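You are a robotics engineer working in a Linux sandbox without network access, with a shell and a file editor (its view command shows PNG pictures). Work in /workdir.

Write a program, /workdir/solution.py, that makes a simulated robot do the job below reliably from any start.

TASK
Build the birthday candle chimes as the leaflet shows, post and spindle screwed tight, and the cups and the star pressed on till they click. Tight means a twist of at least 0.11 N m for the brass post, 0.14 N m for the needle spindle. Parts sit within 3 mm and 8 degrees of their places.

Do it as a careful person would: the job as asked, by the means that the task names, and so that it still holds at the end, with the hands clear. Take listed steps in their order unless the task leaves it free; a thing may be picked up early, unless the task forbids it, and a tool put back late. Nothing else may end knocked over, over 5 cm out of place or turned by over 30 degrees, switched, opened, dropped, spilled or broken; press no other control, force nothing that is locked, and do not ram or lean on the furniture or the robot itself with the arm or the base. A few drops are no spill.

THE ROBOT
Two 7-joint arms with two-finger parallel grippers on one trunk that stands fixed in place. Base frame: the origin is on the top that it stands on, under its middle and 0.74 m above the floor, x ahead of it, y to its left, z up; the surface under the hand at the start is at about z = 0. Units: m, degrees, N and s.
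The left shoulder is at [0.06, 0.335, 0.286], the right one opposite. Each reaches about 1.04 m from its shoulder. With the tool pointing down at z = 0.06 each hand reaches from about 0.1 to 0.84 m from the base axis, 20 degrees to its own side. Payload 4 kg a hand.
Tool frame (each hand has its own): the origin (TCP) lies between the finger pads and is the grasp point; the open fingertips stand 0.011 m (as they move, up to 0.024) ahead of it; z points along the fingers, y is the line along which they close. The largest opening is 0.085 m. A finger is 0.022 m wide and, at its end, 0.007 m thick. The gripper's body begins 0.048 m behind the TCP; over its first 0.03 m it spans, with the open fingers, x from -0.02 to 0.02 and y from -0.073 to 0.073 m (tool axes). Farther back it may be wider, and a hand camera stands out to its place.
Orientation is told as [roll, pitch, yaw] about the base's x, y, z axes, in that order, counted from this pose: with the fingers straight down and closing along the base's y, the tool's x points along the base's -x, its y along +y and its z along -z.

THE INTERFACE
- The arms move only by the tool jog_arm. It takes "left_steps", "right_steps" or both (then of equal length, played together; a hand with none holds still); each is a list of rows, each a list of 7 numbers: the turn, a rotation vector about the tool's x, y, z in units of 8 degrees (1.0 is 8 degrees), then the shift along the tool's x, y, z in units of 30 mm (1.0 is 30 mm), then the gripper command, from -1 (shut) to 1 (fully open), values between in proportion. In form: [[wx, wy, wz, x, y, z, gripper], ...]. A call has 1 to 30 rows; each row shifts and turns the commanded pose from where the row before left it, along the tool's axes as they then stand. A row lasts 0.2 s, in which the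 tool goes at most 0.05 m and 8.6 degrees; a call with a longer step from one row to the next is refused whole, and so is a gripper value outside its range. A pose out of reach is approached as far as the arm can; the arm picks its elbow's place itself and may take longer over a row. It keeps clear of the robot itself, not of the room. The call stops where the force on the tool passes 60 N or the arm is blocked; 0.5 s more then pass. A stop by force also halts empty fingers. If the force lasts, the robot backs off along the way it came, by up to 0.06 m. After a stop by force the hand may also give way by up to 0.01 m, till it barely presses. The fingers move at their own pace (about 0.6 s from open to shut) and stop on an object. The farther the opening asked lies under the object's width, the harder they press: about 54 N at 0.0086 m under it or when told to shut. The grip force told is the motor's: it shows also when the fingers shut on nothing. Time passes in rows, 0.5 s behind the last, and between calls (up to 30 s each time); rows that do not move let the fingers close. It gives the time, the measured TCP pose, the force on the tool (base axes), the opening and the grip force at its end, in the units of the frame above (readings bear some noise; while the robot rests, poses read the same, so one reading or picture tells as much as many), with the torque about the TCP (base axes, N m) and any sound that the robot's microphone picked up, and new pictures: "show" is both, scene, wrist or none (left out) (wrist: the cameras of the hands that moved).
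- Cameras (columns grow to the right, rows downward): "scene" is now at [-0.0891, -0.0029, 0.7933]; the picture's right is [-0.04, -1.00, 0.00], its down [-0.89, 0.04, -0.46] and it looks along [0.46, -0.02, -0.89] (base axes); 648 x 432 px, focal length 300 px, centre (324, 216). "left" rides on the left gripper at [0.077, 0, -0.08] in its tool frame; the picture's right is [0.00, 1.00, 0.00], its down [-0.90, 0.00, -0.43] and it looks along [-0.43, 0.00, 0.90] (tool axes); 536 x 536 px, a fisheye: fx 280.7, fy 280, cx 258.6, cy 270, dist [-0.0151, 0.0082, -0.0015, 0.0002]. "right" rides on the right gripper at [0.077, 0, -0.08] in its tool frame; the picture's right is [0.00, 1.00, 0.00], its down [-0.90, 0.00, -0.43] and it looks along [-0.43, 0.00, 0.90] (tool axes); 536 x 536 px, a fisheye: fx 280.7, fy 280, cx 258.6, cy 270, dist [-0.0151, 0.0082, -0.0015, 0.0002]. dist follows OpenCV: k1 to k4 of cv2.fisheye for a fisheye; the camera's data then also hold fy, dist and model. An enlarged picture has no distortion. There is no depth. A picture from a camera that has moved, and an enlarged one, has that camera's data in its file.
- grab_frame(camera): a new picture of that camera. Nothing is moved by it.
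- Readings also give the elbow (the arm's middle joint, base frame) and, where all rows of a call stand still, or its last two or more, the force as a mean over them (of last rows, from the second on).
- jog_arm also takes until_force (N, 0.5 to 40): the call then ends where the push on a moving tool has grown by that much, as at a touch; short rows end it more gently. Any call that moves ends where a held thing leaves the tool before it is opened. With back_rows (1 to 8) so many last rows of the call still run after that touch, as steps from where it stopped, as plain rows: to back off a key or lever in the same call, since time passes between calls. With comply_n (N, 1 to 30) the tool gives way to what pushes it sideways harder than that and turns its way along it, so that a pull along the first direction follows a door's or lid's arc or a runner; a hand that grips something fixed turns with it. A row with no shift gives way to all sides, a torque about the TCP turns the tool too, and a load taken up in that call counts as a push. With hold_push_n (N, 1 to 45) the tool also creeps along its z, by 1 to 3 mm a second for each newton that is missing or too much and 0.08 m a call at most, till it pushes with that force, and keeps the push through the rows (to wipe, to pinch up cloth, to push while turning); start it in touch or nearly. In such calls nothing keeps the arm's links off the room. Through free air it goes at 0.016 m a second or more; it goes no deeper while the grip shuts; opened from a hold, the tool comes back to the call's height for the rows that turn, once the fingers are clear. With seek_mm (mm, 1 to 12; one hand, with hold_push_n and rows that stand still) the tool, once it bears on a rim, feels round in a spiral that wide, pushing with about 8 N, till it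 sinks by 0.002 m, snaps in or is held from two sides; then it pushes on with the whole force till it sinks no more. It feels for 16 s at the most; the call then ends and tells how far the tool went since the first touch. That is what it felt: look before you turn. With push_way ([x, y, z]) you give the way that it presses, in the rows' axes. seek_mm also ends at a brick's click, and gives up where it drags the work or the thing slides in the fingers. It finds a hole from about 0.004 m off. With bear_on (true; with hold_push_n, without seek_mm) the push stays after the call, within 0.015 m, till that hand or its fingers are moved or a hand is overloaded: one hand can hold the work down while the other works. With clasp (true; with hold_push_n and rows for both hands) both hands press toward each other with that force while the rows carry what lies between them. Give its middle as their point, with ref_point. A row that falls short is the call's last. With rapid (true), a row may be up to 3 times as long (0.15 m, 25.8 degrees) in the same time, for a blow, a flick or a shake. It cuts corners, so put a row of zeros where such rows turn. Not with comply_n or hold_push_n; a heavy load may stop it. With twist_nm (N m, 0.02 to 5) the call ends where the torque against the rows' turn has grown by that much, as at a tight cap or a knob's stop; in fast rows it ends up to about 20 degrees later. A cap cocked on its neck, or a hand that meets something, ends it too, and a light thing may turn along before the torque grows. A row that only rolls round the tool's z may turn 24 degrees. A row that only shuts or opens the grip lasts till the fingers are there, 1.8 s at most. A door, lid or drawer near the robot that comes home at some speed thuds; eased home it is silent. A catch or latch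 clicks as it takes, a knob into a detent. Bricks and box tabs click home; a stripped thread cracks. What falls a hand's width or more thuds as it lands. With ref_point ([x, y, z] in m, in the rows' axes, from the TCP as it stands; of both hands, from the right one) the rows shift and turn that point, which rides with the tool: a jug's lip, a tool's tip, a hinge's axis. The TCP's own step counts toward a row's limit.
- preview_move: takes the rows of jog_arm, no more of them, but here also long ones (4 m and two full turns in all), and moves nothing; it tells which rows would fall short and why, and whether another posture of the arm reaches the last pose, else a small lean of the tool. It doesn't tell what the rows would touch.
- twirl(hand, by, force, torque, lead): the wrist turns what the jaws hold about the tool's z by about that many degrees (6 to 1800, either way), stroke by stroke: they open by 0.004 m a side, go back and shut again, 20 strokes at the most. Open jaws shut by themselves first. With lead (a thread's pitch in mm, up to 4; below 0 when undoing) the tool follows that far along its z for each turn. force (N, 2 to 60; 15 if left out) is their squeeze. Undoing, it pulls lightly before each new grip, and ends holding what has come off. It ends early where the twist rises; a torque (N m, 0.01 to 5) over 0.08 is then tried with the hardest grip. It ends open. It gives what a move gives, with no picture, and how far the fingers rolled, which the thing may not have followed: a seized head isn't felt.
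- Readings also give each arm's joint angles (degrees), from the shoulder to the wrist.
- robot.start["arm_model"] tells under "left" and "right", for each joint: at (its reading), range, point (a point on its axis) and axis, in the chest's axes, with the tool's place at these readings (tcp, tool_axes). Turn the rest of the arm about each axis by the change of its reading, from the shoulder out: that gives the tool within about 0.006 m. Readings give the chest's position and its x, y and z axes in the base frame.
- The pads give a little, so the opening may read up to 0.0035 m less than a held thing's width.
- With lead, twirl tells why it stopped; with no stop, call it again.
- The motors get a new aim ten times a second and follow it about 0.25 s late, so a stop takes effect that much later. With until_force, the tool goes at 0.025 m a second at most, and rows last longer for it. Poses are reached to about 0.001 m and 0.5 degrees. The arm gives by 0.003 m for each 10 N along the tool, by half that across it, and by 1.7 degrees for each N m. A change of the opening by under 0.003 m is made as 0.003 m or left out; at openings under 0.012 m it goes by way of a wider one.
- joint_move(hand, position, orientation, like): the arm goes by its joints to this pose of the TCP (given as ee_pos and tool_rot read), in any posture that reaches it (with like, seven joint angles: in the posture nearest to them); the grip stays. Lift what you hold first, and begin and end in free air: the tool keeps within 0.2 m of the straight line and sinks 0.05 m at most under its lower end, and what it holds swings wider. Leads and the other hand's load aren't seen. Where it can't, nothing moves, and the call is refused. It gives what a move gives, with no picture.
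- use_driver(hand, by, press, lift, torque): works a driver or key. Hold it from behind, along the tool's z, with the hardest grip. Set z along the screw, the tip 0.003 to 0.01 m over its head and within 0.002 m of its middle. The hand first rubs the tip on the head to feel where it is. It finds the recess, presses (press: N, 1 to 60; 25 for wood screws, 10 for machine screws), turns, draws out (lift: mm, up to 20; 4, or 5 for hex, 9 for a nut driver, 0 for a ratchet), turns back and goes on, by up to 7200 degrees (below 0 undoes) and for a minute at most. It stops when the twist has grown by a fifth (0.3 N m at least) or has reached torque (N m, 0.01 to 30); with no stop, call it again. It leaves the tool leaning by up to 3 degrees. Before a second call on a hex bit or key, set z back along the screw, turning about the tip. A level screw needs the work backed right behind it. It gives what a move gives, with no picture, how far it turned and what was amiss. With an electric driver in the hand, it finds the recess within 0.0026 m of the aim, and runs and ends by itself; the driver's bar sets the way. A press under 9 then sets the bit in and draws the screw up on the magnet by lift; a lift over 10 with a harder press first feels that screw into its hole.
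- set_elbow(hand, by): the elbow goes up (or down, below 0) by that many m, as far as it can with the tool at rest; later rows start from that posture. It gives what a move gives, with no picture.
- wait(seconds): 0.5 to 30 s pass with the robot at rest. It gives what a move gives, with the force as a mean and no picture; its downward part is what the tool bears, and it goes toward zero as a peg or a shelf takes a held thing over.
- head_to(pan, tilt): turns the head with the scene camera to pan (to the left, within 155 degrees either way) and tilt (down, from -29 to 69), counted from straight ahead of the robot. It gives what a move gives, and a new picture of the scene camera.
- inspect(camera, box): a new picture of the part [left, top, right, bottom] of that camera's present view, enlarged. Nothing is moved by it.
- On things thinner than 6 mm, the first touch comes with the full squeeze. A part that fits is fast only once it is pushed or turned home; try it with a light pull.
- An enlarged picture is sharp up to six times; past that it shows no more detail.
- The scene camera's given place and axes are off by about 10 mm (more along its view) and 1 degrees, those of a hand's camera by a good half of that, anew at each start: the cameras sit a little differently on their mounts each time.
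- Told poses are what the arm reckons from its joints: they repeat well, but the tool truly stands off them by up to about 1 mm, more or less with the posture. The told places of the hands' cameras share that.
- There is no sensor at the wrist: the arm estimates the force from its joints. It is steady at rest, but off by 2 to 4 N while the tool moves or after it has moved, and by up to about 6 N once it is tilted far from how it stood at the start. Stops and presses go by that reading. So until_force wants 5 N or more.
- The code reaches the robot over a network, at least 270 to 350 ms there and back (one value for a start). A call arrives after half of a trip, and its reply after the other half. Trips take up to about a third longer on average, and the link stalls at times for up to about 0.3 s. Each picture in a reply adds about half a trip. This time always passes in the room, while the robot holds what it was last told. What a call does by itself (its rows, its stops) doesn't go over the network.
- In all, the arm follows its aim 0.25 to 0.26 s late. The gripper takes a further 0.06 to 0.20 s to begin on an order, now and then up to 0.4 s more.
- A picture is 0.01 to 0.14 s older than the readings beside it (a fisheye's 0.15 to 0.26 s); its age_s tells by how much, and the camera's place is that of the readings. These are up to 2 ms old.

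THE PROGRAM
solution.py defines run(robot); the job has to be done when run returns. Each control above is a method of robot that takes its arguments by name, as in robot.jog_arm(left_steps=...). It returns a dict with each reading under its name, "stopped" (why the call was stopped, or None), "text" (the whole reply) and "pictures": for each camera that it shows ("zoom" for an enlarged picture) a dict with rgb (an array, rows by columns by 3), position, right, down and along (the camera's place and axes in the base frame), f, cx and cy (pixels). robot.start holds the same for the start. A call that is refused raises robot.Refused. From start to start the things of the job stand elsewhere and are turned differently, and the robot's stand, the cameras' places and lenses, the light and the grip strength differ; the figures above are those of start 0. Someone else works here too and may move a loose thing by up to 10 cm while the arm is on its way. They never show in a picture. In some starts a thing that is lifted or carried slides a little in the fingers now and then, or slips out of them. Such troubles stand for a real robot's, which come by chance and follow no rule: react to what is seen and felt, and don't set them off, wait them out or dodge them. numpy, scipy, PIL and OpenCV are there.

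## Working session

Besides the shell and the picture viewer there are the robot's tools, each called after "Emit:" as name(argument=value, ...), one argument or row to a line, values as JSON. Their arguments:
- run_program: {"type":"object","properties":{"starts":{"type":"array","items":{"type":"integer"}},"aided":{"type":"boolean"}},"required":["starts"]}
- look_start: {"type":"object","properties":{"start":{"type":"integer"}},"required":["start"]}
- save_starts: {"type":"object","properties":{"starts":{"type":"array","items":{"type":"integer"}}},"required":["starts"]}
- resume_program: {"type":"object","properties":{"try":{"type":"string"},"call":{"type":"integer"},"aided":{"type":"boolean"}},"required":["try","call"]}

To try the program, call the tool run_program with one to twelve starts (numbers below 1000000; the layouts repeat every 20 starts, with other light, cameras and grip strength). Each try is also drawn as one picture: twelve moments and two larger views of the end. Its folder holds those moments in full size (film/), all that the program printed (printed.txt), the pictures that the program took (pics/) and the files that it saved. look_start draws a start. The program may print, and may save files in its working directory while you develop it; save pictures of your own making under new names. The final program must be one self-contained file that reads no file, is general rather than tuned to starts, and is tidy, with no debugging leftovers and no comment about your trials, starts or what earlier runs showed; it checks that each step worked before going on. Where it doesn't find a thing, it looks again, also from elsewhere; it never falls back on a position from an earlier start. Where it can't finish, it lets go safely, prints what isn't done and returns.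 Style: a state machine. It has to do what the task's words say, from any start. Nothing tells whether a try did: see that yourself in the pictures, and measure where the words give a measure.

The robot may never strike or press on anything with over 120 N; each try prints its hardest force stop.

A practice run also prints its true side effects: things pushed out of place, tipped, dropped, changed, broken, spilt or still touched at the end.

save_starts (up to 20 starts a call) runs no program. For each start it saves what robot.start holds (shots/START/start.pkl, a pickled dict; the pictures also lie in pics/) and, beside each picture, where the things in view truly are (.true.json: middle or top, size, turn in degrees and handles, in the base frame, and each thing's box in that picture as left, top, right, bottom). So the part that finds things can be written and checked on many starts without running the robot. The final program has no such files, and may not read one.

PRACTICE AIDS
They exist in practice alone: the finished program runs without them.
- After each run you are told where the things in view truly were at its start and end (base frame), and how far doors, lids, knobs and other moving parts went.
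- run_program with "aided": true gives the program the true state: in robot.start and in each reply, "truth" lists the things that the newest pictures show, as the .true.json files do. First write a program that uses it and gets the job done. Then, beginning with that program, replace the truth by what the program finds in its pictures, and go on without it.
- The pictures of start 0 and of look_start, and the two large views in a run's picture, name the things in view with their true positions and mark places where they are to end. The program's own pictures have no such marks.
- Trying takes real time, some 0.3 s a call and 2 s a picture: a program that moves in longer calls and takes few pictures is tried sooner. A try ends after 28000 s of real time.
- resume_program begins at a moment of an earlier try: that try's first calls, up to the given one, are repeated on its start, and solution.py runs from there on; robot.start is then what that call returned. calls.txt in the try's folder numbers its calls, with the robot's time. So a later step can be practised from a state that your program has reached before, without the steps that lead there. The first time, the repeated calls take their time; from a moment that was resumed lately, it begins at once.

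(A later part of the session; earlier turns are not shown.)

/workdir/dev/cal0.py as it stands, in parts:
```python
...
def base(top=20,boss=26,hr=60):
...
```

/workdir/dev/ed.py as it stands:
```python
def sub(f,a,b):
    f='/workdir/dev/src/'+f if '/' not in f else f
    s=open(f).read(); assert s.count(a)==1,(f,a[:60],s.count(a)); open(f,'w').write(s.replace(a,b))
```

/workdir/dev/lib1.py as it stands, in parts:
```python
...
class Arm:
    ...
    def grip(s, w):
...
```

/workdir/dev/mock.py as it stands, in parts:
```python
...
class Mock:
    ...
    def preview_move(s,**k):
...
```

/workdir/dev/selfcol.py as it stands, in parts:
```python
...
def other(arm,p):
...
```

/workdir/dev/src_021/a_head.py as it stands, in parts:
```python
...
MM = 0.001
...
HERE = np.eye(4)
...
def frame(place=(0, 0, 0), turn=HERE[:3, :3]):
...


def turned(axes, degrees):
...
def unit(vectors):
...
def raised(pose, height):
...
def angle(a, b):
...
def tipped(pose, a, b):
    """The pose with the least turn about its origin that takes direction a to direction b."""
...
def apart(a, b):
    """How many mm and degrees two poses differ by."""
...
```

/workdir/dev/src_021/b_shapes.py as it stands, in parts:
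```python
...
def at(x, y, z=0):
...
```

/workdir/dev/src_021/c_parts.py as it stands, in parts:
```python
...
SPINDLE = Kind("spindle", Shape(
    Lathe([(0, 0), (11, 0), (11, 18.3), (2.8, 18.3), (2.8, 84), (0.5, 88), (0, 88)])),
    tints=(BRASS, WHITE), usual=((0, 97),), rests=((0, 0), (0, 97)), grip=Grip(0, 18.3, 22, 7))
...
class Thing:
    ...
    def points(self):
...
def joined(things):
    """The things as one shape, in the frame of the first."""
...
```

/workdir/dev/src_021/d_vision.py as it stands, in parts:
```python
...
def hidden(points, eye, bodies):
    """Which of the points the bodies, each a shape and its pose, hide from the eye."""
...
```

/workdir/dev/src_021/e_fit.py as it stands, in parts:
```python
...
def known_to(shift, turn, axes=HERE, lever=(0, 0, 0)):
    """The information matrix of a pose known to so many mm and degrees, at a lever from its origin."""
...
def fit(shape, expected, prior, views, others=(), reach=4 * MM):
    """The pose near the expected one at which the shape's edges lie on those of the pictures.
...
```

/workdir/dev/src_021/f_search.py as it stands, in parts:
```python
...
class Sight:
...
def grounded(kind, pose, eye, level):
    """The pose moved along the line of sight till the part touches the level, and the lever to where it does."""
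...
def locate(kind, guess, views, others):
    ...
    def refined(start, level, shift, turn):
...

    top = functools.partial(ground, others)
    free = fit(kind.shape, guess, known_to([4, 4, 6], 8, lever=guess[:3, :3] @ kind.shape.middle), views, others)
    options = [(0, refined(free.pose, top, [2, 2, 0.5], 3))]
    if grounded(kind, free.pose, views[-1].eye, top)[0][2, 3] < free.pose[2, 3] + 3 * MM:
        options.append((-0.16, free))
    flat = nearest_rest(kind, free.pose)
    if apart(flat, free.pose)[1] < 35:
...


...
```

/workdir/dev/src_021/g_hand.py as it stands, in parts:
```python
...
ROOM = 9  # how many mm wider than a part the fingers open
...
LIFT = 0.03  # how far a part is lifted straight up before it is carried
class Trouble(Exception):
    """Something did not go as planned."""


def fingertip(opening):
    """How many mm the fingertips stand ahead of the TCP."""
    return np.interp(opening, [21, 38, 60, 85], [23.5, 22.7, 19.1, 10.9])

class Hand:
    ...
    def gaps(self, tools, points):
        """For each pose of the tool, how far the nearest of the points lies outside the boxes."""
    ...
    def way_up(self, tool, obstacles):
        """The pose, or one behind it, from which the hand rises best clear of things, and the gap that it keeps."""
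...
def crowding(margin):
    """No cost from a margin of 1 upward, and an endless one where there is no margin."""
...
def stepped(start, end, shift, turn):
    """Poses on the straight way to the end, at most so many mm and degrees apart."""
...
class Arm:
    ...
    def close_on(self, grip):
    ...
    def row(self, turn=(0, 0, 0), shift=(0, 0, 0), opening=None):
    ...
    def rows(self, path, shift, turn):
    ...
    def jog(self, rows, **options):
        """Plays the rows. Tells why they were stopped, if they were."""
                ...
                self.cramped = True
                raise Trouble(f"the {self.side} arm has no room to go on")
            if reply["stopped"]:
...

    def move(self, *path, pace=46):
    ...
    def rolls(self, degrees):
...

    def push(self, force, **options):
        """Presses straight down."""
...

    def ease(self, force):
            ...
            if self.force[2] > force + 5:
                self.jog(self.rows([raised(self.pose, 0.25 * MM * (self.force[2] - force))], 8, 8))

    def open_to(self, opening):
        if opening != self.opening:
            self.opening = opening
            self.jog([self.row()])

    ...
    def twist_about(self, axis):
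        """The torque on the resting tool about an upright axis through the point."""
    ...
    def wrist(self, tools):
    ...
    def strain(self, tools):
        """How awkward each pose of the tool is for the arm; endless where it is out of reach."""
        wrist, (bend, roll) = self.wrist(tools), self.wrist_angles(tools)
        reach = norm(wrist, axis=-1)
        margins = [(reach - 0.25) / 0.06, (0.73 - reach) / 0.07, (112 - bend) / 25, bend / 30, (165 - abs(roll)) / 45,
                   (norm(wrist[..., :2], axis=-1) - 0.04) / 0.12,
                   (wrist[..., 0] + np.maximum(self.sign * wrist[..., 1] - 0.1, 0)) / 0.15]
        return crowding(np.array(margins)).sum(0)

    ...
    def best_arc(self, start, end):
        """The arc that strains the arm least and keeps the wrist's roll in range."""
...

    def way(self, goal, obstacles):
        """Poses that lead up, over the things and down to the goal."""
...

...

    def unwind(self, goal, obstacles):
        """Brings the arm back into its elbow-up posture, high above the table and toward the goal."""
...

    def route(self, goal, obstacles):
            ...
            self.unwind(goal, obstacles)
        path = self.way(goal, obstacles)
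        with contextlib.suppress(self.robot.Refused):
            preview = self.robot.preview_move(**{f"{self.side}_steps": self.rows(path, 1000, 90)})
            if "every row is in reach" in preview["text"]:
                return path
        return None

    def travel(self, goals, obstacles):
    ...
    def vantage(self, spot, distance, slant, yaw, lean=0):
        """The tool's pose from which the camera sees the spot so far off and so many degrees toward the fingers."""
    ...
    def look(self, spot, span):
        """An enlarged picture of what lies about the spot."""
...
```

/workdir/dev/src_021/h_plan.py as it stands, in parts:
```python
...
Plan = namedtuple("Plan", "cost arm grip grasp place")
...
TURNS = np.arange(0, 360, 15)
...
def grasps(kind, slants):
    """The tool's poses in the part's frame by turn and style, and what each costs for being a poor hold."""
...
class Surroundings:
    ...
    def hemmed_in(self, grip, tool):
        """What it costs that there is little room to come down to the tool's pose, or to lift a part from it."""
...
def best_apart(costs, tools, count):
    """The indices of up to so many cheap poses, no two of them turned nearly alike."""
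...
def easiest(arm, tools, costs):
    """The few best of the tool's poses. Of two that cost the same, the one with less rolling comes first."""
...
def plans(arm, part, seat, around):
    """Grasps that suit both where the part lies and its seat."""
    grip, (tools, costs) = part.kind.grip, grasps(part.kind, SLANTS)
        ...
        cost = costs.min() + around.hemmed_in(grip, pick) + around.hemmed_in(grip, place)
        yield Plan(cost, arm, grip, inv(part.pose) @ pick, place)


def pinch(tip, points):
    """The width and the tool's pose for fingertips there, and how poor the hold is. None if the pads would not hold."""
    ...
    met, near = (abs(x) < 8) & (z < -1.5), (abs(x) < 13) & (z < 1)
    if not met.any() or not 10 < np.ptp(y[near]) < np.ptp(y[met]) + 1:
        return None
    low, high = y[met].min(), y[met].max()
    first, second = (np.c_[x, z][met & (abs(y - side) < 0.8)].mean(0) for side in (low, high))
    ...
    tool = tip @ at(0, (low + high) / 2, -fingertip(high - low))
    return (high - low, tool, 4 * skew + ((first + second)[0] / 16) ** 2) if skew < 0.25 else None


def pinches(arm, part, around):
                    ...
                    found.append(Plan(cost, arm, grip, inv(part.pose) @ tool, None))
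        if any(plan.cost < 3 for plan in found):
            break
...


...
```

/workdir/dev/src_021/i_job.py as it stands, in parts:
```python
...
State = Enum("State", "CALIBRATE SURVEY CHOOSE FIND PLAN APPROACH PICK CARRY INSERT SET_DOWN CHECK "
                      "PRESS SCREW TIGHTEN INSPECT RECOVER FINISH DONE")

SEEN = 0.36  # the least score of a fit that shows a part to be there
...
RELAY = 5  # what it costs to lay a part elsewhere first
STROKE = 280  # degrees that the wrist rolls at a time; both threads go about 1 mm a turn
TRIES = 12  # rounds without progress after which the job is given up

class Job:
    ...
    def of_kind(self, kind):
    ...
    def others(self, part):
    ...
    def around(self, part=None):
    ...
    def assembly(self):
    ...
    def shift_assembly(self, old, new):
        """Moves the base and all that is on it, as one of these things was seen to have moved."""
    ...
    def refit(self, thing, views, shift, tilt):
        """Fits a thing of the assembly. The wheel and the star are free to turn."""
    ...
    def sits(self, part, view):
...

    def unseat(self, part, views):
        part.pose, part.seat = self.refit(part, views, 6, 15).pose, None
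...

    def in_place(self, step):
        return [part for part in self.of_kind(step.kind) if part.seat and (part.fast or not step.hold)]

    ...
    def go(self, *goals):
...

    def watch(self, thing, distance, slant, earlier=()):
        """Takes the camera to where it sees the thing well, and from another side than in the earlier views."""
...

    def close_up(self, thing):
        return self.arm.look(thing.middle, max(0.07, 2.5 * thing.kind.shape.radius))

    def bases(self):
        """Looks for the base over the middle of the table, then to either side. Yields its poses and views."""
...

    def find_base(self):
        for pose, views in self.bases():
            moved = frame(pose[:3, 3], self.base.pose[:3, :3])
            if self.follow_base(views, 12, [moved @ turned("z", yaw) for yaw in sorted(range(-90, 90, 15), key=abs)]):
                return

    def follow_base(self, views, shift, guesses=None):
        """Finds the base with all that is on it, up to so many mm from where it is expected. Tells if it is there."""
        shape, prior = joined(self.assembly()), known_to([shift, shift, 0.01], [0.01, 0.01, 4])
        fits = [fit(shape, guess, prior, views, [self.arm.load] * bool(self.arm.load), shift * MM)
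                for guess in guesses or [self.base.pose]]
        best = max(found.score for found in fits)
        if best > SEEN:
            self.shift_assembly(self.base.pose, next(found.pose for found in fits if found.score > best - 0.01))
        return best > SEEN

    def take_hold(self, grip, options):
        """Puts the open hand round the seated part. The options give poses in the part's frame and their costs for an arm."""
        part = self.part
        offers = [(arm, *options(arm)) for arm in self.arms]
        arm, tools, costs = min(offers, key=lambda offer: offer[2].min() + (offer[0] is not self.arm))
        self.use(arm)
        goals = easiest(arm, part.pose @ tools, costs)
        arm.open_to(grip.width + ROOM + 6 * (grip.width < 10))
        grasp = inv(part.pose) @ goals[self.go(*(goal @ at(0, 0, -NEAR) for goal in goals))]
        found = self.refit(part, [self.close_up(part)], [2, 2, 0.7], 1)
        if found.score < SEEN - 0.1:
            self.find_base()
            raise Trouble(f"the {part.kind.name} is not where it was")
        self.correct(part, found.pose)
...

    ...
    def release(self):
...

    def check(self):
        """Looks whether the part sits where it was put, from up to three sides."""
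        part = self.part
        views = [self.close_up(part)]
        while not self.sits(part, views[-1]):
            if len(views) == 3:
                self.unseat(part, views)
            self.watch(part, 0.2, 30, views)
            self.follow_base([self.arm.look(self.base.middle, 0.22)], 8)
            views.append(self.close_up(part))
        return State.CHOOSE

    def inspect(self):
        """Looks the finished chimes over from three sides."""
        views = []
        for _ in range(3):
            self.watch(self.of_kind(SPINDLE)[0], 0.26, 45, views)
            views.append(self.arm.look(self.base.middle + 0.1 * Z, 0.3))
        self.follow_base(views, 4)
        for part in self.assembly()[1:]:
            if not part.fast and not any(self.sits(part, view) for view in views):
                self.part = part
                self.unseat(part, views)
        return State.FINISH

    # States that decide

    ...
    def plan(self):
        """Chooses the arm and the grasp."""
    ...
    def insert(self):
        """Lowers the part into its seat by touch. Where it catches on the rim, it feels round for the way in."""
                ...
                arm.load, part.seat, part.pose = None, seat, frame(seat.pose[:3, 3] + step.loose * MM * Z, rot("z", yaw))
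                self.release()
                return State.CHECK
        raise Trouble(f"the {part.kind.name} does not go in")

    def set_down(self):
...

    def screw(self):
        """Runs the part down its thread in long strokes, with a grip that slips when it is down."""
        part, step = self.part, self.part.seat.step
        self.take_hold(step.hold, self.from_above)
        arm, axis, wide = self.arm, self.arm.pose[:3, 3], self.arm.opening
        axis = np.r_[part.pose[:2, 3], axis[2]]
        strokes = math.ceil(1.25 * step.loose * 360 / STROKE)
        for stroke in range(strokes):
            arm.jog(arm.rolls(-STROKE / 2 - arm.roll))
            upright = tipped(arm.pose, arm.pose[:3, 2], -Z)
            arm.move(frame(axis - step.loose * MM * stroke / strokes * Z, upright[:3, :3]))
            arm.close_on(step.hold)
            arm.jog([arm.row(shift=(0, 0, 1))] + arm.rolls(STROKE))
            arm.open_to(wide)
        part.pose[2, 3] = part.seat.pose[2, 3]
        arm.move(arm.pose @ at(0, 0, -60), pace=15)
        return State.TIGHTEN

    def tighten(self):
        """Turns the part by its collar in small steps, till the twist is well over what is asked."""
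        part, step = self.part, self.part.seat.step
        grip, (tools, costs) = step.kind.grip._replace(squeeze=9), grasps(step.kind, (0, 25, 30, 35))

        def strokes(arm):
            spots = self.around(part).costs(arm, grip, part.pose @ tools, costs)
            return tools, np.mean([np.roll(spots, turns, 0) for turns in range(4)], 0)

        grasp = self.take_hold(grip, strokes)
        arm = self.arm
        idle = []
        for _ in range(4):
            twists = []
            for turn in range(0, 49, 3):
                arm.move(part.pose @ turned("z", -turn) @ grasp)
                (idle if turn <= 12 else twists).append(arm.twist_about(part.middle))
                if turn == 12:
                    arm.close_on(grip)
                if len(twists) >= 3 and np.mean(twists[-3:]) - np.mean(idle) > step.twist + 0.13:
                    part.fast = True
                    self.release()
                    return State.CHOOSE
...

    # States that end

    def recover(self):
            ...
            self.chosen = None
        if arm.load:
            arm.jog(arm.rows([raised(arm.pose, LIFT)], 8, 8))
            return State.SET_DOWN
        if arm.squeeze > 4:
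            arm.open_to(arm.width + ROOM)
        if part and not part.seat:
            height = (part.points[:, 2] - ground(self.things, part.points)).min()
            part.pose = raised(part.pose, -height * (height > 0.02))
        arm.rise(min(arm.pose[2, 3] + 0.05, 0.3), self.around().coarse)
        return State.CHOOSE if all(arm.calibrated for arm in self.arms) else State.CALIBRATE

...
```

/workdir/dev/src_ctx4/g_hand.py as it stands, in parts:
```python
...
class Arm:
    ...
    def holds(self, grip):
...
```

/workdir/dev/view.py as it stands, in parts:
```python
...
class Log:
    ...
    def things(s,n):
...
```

```bash
cd /workdir; export OMP_NUM_THREADS=1; cat > /tmp/e1.py <<'EOF'
import sys; sys.path.insert(0,'/workdir/dev')
from ed import sub
g='g_hand.py'
sub(g,'''    """Something did not go as planned."""
''','''    """Something did not go as planned."""


class Cramped(Trouble):
    """An arm has no room to go on."""
''')
sub(g,'''                raise Trouble(f"the {self.side} arm has no room to go on")''','''                raise Cramped(f"the {self.side} arm has no room to go on")''')
sub(g,'''        if opening != self.opening:
            self.opening = opening
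''','''        if opening != self.opening:
            self.opening = min(opening, 85)
''')
sub(g,'''        reach = norm(wrist, axis=-1)
        margins = [(reach - 0.25) / 0.06, (0.73 - reach) / 0.07, (112 - bend) / 25, bend / 30, (165 - abs(roll)) / 45,
                   (norm(wrist[..., :2], axis=-1) - 0.04) / 0.12,
                   (wrist[..., 0] + np.maximum(self.sign * wrist[..., 1] - 0.1, 0)) / 0.15]
''','''        reach, out = norm(wrist, axis=-1), wrist[..., 0] + 1j * self.sign * wrist[..., 1]
        to_other_shoulder = abs(out * np.clip((-0.67j / out).real, 0, 1) + 0.67j)
        margins = [(reach - 0.25) / 0.06, (0.73 - reach) / 0.07, (112 - bend) / 25, bend / 30, (165 - abs(roll)) / 45,
                   (abs(out) - 0.04) / 0.12, (out.real + np.maximum(out.imag - 0.1, 0)) / 0.15,
                   (to_other_shoulder - 0.11) / 0.09]
''')
s=open('/workdir/dev/src/'+g).read()
a=s.index('    def way(self, goal, obstacles):'); b=s.index('    def unwind(')
s=s[:a]+'''    def ways(self, goal, obstacles):
        """Poses that lead up, over the things and down to the goal: first at one height, then as low as they can."""
        hand, tall = self.hand, obstacles[obstacles[:, 2] > 0.09]
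        start, end = (hand.way_up(pose, obstacles)[0] for pose in (self.pose, goal))
        low = self.best_arc(start, end)
        for stretch in (low[k:k + 2] for k in range(len(low) - 1)):
            for height in np.arange(0.1, 0.44, 0.02):
                stretch[:, 2, 3] = np.maximum(stretch[:, 2, 3], height)
                if hand.gaps(np.array([stretch[0], *stepped(*stretch, 25, 12)]), tall).min() > 0.015:
                    break
        level = [raised(pose, max(0, low[1:-1, 2, 3].max() - pose[2, 3])) for pose in low]
        for arc in level, low:
            path = [self.pose]
            for pose in start, *arc, end, goal:
                if max(apart(path[-1], pose)) > 12 or pose is goal:
                    path.append(pose)
            yield path[1:]

    def attempt(self, *path, pace=30):
        """Goes along the path as far as the arm has room. Tells whether that was all the way."""
        with contextlib.suppress(Cramped):
            return not self.jog(self.rows(path, pace, 8.3))
        return False

    def rise(self, height, obstacles):
        """Goes up clear of things. Where the arm has no room for that, it edges toward the middle of its reach."""
        for _ in range(5):
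            clear = self.hand.way_up(self.pose, obstacles)[0]
            if self.attempt(clear, raised(clear, max(0, height - clear[2, 3]))):
                return
            aside = frame(0.04 * unit((0.42 * X - self.wrist(self.pose)) * [1, 1, 0])) @ self.pose
            if self.hand.gaps(aside[None], obstacles)[0] < 3 * MM or not self.attempt(aside):
                return

'''+s[b:]
open('/workdir/dev/src/'+g,'w').write(s)
sub(g,'''        path = self.way(goal, obstacles)
        with contextlib.suppress(self.robot.Refused):
            preview = self.robot.preview_move(**{f"{self.side}_steps": self.rows(path, 1000, 90)})
            if "every row is in reach" in preview["text"]:
                return path
        return None
''','''        for path in self.ways(goal, obstacles):
            with contextlib.suppress(self.robot.Refused):
                preview = self.robot.preview_move(**{f"{self.side}_steps": self.rows(path, 1000, 90)})
                if "every row is in reach" in preview["text"]:
                    return path
        return None
''')
sub(g,'''    def push(self, force, **options):''','''    def wheel_about(self, axis, degrees, sink=0):
        """Turns the tool clockwise about an upright axis through the point, and lets it sink so many mm.

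        The step is reckoned from the tool alone, so that no pull builds up on what it holds.
        """
        step = frame(axis - sink * MM * Z) @ turned("z", -degrees) @ frame(-axis)
        self.jog(self.rows([step @ self.pose], 30, 8.3))

    def push(self, force, **options):''')

h='h_plan.py'
sub(h,'''    """Grasps that suit both where the part lies and its seat."""''','''    """Grasps that suit both where the part lies and its seat, and some that only serve to lay it elsewhere."""''')
sub(h,'''        yield Plan(cost, arm, grip, inv(part.pose) @ pick, place)
''','''        yield Plan(cost, arm, grip, inv(part.pose) @ pick, place)
    for best in best_apart(picking, picks, 3):
        yield Plan(picking[best] + around.hemmed_in(grip, picks[best]), arm, grip, inv(part.pose) @ picks[best], None)
''')
sub(h,'''    if not met.any() or not 10 < np.ptp(y[near]) < np.ptp(y[met]) + 1:
        return None
''','''    if not met.any() or not 10 < np.ptp(y[near]) < min(np.ptp(y[met]) + 1, 70):
        return None
''')
sub(h,'''    return (high - low, tool, 4 * skew + ((first + second)[0] / 16) ** 2) if skew < 0.25 else None''',
'''    poor = 1 + 4 * skew + ((first + second)[0] / 16) ** 2 + 3 * (np.ptp(y[near]) - (high - low))
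    return (high - low, tool, poor) if skew < 0.25 else None''')
sub(h,'if any(plan.cost < 3 for plan in found):','if any(plan.cost < 4 for plan in found):')

f='f_search.py'
sub(f,'''    options = [(0, refined(free.pose, top, [2, 2, 0.5], 3))]
    if grounded(kind, free.pose, views[-1].eye, top)[0][2, 3] < free.pose[2, 3] + 3 * MM:
        options.append((-0.16, free))
''','''    sunk = grounded(kind, free.pose, views[-1].eye, top)[0][2, 3] > free.pose[2, 3] + 3 * MM
    options = [(0, refined(free.pose, top, [2, 2, 0.5], 3)), (-0.3 if sunk else -0.16, free)]
''')
EOF
python3 /tmp/e1.py
```

```text
(no output)
```

```bash
cd /workdir; export OMP_NUM_THREADS=1; cat > /tmp/e2.py <<'EOF'
import sys; sys.path.insert(0,'/workdir/dev')
from ed import sub
def between(f,a,b,new):
    f='/workdir/dev/src/'+f; s=open(f).read(); i=s.index(a); j=s.index(b,i); open(f,'w').write(s[:i]+new+s[j:])
g='g_hand.py'
between(g,'    def wheel_about(','    def push(','''    def lift(self, height, pace=8):
        self.jog(self.rows([raised(self.pose, height)], pace, 8))

    def wheel_about(self, axis, degrees):
        """Turns the tool clockwise about an upright axis through the point, from wherever it stands."""
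        self.jog(self.rows([frame(axis) @ turned("z", -degrees) @ frame(-axis) @ self.pose], 30, 8))

''')
sub(g,'''self.jog(self.rows([raised(self.pose, 0.25 * MM * (self.force[2] - force))], 8, 8))''','''self.lift(0.25 * MM * (self.force[2] - force))''')
sub(g,'def lift(self, height, pace=8):\n        self.jog(self.rows([raised(self.pose, height)], pace, 8))','def lift(self, height):\n        self.jog(self.rows([raised(self.pose, height)], 8, 8))')
j='i_job.py'
sub(j,'''"PRESS SCREW TIGHTEN INSPECT RECOVER FINISH DONE")''','''"PRESS SCREW TIGHTEN REVIEW INSPECT RECOVER FINISH DONE")''')
sub(j,'''STROKE = 280  # degrees that the wrist rolls at a time; both threads go about 1 mm a turn
''','''STROKE, ADVANCE = 270, 0.75 * MM  # how far the wrist rolls at a time, and how far either thread goes in that
YAWS = range(-90, 90, 15)  # by how much the base may have turned when it was pushed
''')
between(j,'    def unseat(','    def in_place(','')
between(j,'    def watch(','    def close_up(','''    def watch(self, thing, distance, lean, earlier=()):
        """Takes the camera to where it sees the thing well, and from another side than in the earlier views."""
        arm, spot = self.arm, thing.middle
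        bodies = [(other.kind.shape, other.pose) for other in self.others(thing)]
        tools = np.array([arm.vantage(spot, distance + more, 0, yaw, lean) for more in (0, 0.06, 0.12) for yaw in TURNS])
        eyes, marks = (tools @ arm.camera)[:, :3, 3], thing.points[::len(thing.points) // 20]
        costs = (arm.strain(tools) + crowding((arm.hand.gaps(tools, self.around().coarse) - 0.015) / 0.02)
                 + 10 * (norm(eyes - spot, axis=1) - distance) + [4 * hidden(marks, eye, bodies).mean() for eye in eyes])
        for view in earlier:
            costs += crowding(0.01 + angle(eyes - spot, view.eye - spot) / 60)
        self.go(*easiest(arm, tools, costs))

''')
between(j,'    def find_base(','    def take_hold(','''    def find_base(self):
        for pose, views in self.bases():
            self.shift_assembly(HERE, frame((pose - self.base.pose)[:3, 3]))
            if self.follow_base(views, 12, YAWS):
                return

    def follow_base(self, views, shift, yaws=(0,)):
        """Finds the base with all that is on it, up to so many mm from where it is expected. Tells if it is there."""
        shape, prior = joined(self.assembly()), known_to([shift, shift, 0.01], [0.01, 0.01, 4])
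        load = [self.arm.load] if self.arm.load else []
        fits = [fit(shape, self.base.pose @ turned("z", yaw), prior, views, load, shift * MM) for yaw in yaws]
        best = max(fits, key=lambda found: found.score - apart(found.pose, self.base.pose)[1] / 2000)
        if best.score > SEEN:
            self.shift_assembly(self.base.pose, best.pose)
        return best.score > SEEN

    def confirm(self, part, views):
        """Makes sure that the part sits in its place. If the views do not show that, it looks from other sides."""
        closer = []
        while not any(self.sits(part, view) for view in closer[-1:] or views):
            if len(closer) == 3:
                self.part, part.pose, part.seat = part, self.refit(part, closer, 6, 15).pose, None
                raise Trouble(f"the {part.kind.name} does not sit in its place")
            self.watch(part, 0.2, 35, closer)
            self.follow_base([self.arm.look(self.base.middle, 0.22)], 8)
            closer.append(self.close_up(part))

''')
sub(j,'''            self.find_base()
            raise Trouble(f"the {part.kind.name} is not where it was")''','''            raise Trouble(f"the {part.kind.name} is not where it was")''')
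between(j,'    def check(','    # States that decide','''    def check(self):
        self.confirm(self.part, [self.close_up(self.part)])
        return State.CHOOSE

    def review(self):
        """Looks where the base stands, after anything that may have moved it."""
        self.watch(self.base, 0.3, 0)
        if not self.follow_base([self.arm.look(self.base.middle, 0.26)], 8, YAWS):
            self.find_base()
        return State.CHOOSE

    def inspect(self):
        """Looks the finished chimes over from three sides."""
        views = []
        for _ in range(3):
            self.watch(self.of_kind(SPINDLE)[0], 0.3, 45, views)
            views.append(self.arm.look(self.base.middle + 0.1 * Z, 0.28))
        self.follow_base(views, 4)
        for part in self.assembly()[1:]:
            if not part.fast:
                self.confirm(part, views)
        return State.FINISH

''')
sub(j,'''        self.release()
        return State.CHOOSE

    # States that fasten''','''        self.release()
        return State.REVIEW

    # States that fasten''')
between(j,'    def screw(','    # States that end','''    def screw(self):
        """Runs the part down what is left of its thread, in long strokes with a grip that slips when it is down."""
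        part, hold = self.part, self.part.seat.step.hold
        strokes = round((part.pose - part.seat.pose)[2, 3] / ADVANCE)
        if strokes:
            grasp = self.take_hold(hold, self.from_above)
            arm, wide = self.arm, self.arm.opening
            for _ in range(strokes):
                arm.jog(arm.rolls(-STROKE / 2 - arm.roll))
                arm.move(frame((part.pose @ grasp)[:3, 3], tipped(arm.pose, arm.pose[:3, 2], -Z)[:3, :3]))
                arm.close_on(hold)
                arm.jog([arm.row(shift=(0, 0, 1))] + arm.rolls(STROKE + np.degrees(1 / hold.width)))
                arm.open_to(wide)
                part.pose = raised(part.pose, -ADVANCE)
            arm.move(arm.pose @ at(0, 0, -60), pace=15)
        return State.TIGHTEN

    def tighten(self):
        """Turns the part by its collar till the twist is well over what is asked."""
        part, step = self.part, self.part.seat.step
        grip, (tools, costs) = step.kind.grip._replace(squeeze=9), grasps(step.kind, (0, 25, 30, 35))

        def strokes(arm):
            spots = self.around(part).costs(arm, grip, part.pose @ tools, costs)
            return tools, np.mean([np.roll(spots, turns, 0) for turns in range(4)], 0)

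        grasp = self.take_hold(grip, strokes)
        arm, idle = self.arm, []
        for _ in range(4):
            for turn in range(0, 13, 3):
                arm.move(part.pose @ turned("z", -turn) @ grasp)
                idle.append(arm.twist_about(part.middle))
            arm.close_on(grip)
            part.fast = self.twists(np.mean(idle) + step.twist + 0.13)
            if part.fast:
                self.release()
                return State.REVIEW
            arm.open_to(grip.width + ROOM)
            arm.move(*(part.pose @ turned("z", -turn) @ grasp for turn in range(40, -1, -8)))
        part.pose = raised(part.pose, ADVANCE)
        raise Trouble(f"the {part.kind.name} still turns")

    def twists(self, torque):
        """Turns the held part in small steps, bearing down so that the base stays. Tells if the torque is reached."""
        arm, axis, readings = self.arm, self.part.middle, []
        arm.lift(-2 * MM)
        for _ in range(12):
            arm.wheel_about(axis, 3)
            readings.append(arm.twist_about(axis))
            reached = len(readings) >= 3 and np.mean(readings[-3:]) > torque
            if reached:
                break
        arm.lift(2 * MM)
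        return reached

''')
between(j,'        if arm.load:\n            arm.jog(arm.rows([raised(arm.pose, LIFT)]','        if arm.squeeze > 4:','''        if arm.load:
            arm.attempt(raised(arm.pose, LIFT), pace=8)
            return State.SET_DOWN
''')
sub(j,'return State.CHOOSE if all(arm.calibrated for arm in self.arms) else State.CALIBRATE','return State.REVIEW if all(arm.calibrated for arm in self.arms) else State.CALIBRATE')
sub(j,'''            if arm.squeeze > 4:
                self.release()
            self.go(arm.home)
''','''            if arm.squeeze > 4:
                self.release()
        with contextlib.suppress(Trouble, self.robot.Refused):
            self.go(arm.home)
''')
EOF
python3 /tmp/e2.py; cat dev/data.py | head -20; (WHY=1 timeout 560 python3 dev/mock.py 3 9 > /tmp/m1.txt 2>&1 & WHY=1 timeout 560 python3 dev/mock.py 10 17 > /tmp/m2.txt 2>&1; wait); cat /tmp/m1.txt /tmp/m2.txt | cut -c1-220
```

```text
import sys,glob,json,pickle; sys.path.insert(0,'/workdir/dev')
from logs import load,rgb
from mont import mont
def build(*names):
    src=''.join(open(f).read() for f in sorted(glob.glob('/workdir/dev/src/*.py')) if not names or f.split('/')[-1][0] in names)
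    return src
exec(compile(build(),'src','exec'))
np.set_printoptions(suppress=True,linewidth=170,precision=3)
def told(p): return frame(p['position'],Rotation.from_matrix(np.c_[p['right'],p['down'],p['along']]).as_matrix())
def mk(p,fix=HERE): 
    rgb(p); return View(p['rgb'],told(p)@fix,p['f'],(p['cx']-.5,p['cy']-.5))
RUNS={int(r.split('start')[-1]):r for r in glob.glob('/workdir/runs/01[89]_*')}
def zooms(s): return [r[2]['pictures']['zoom'] for r in load(RUNS[s]) if r[0]=='inspect']
def truths(s):
    th={}
    for c in ['scene','left','right']:
        for t in json.load(open(f'/workdir/shots/{s%20}/pics/000_{c}.true.json'))['things']: th[(t['name'],tuple(t['centre']))]=t
    return list(th.values())
def overheads(s,fix=(HERE,HERE),pixel=0.00075):
    z=zooms(s); return [from_above([mk(p,fix[k>0]) for p in z[4*k:4*k+4]],np.array([0.06,y-0.27]),np.array([0.62,y+0.27]),pixel) for k,y in enumerate((0.42,0,-0.43))]
   unwind in calibrate
     no plan left reach 0.56-0.77 bend 118 roll 64..92 (64) end [ 0.223 -0.334  0.038] roll 92
     no approach left reach 0.56-0.77 bend 119 roll 64..92 (64) end [ 0.223 -0.334  0.073] roll 92
   !! gap -3 mm in carry wheel row 0 26 pt [ 0.367 -0.315  0.078] local [-0.059 -0.044  0.086] lean 7
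3 pos:r0.0 cup:l4.1 cup:l0.4 cup:l0.3 cup:l0.9 can:l0.1 can:l0.6 can:l0.3 can:l0.6 bra:r2.2 spi:l0.0* spi:l4.7 bel:r1.5 bel:l2.8 whe:r0.2 sta:r8.1 robot 1093s calls 353 pics 151 real 86s
   unwind in calibrate
     no plan left reach 0.56-0.76 bend 118 roll 64..102 (64) end [ 0.209 -0.323  0.026] roll 102
     no approach left reach 0.56-0.76 bend 119 roll 64..102 (64) end [ 0.209 -0.323  0.061] roll 102
   !! gap 0 mm in carry wheel row 0 27 pt [ 0.385 -0.294  0.078] local [ 0.061 -0.007  0.09 ] lean 7
9 pos:r0.0 cup:r0.6 cup:l1.9 cup:l3.1 cup:l1.1 can:l0.0 can:l0.4 can:l0.0 can:l0.4 bra:r1.8 spi:r0.2* spi:r3.8 bel:l2.7 bel:l1.5 whe:r0.3 sta:r5.3 robot 1159s calls 361 pics 151 real 93s
   unwind in calibrate
   !! gap -3 mm in carry wheel row 0 27 pt [ 0.301 -0.416  0.078] local [ 0.028 -0.06   0.082] lean 7
10 pos:r0.5 cup:r0.3 cup:r1.2 cup:r0.3 cup:l4.2 can:l0.0 can:l0.1 can:l0.1 can:l0.3 bra:l2.7 spi:r0.8* spi:l4.1 bel:r1.6 bel:r1.5 whe:r0.2 sta:r6.5* sta:l4.5 robot 1170s calls 370 pics 155 real 106s
   unwind in calibrate
   !! gap -3 mm in carry wheel row 0 27 pt [ 0.374 -0.488  0.078] local [-0.059  0.013  0.084] lean 7
17 pos:r0.0 cup:r0.2 cup:r0.2 cup:r0.6 cup:l3.4 can:r0.0 can:r0.0 can:r0.1 can:r1.0 bra:l2.6 spi:r0.3* spi:l3.7 bel:r4.6 bel:r2.5 whe:r0.6 sta:r3.2* sta:r4.8 robot 1171s calls 368 pics 155 real 111s
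```

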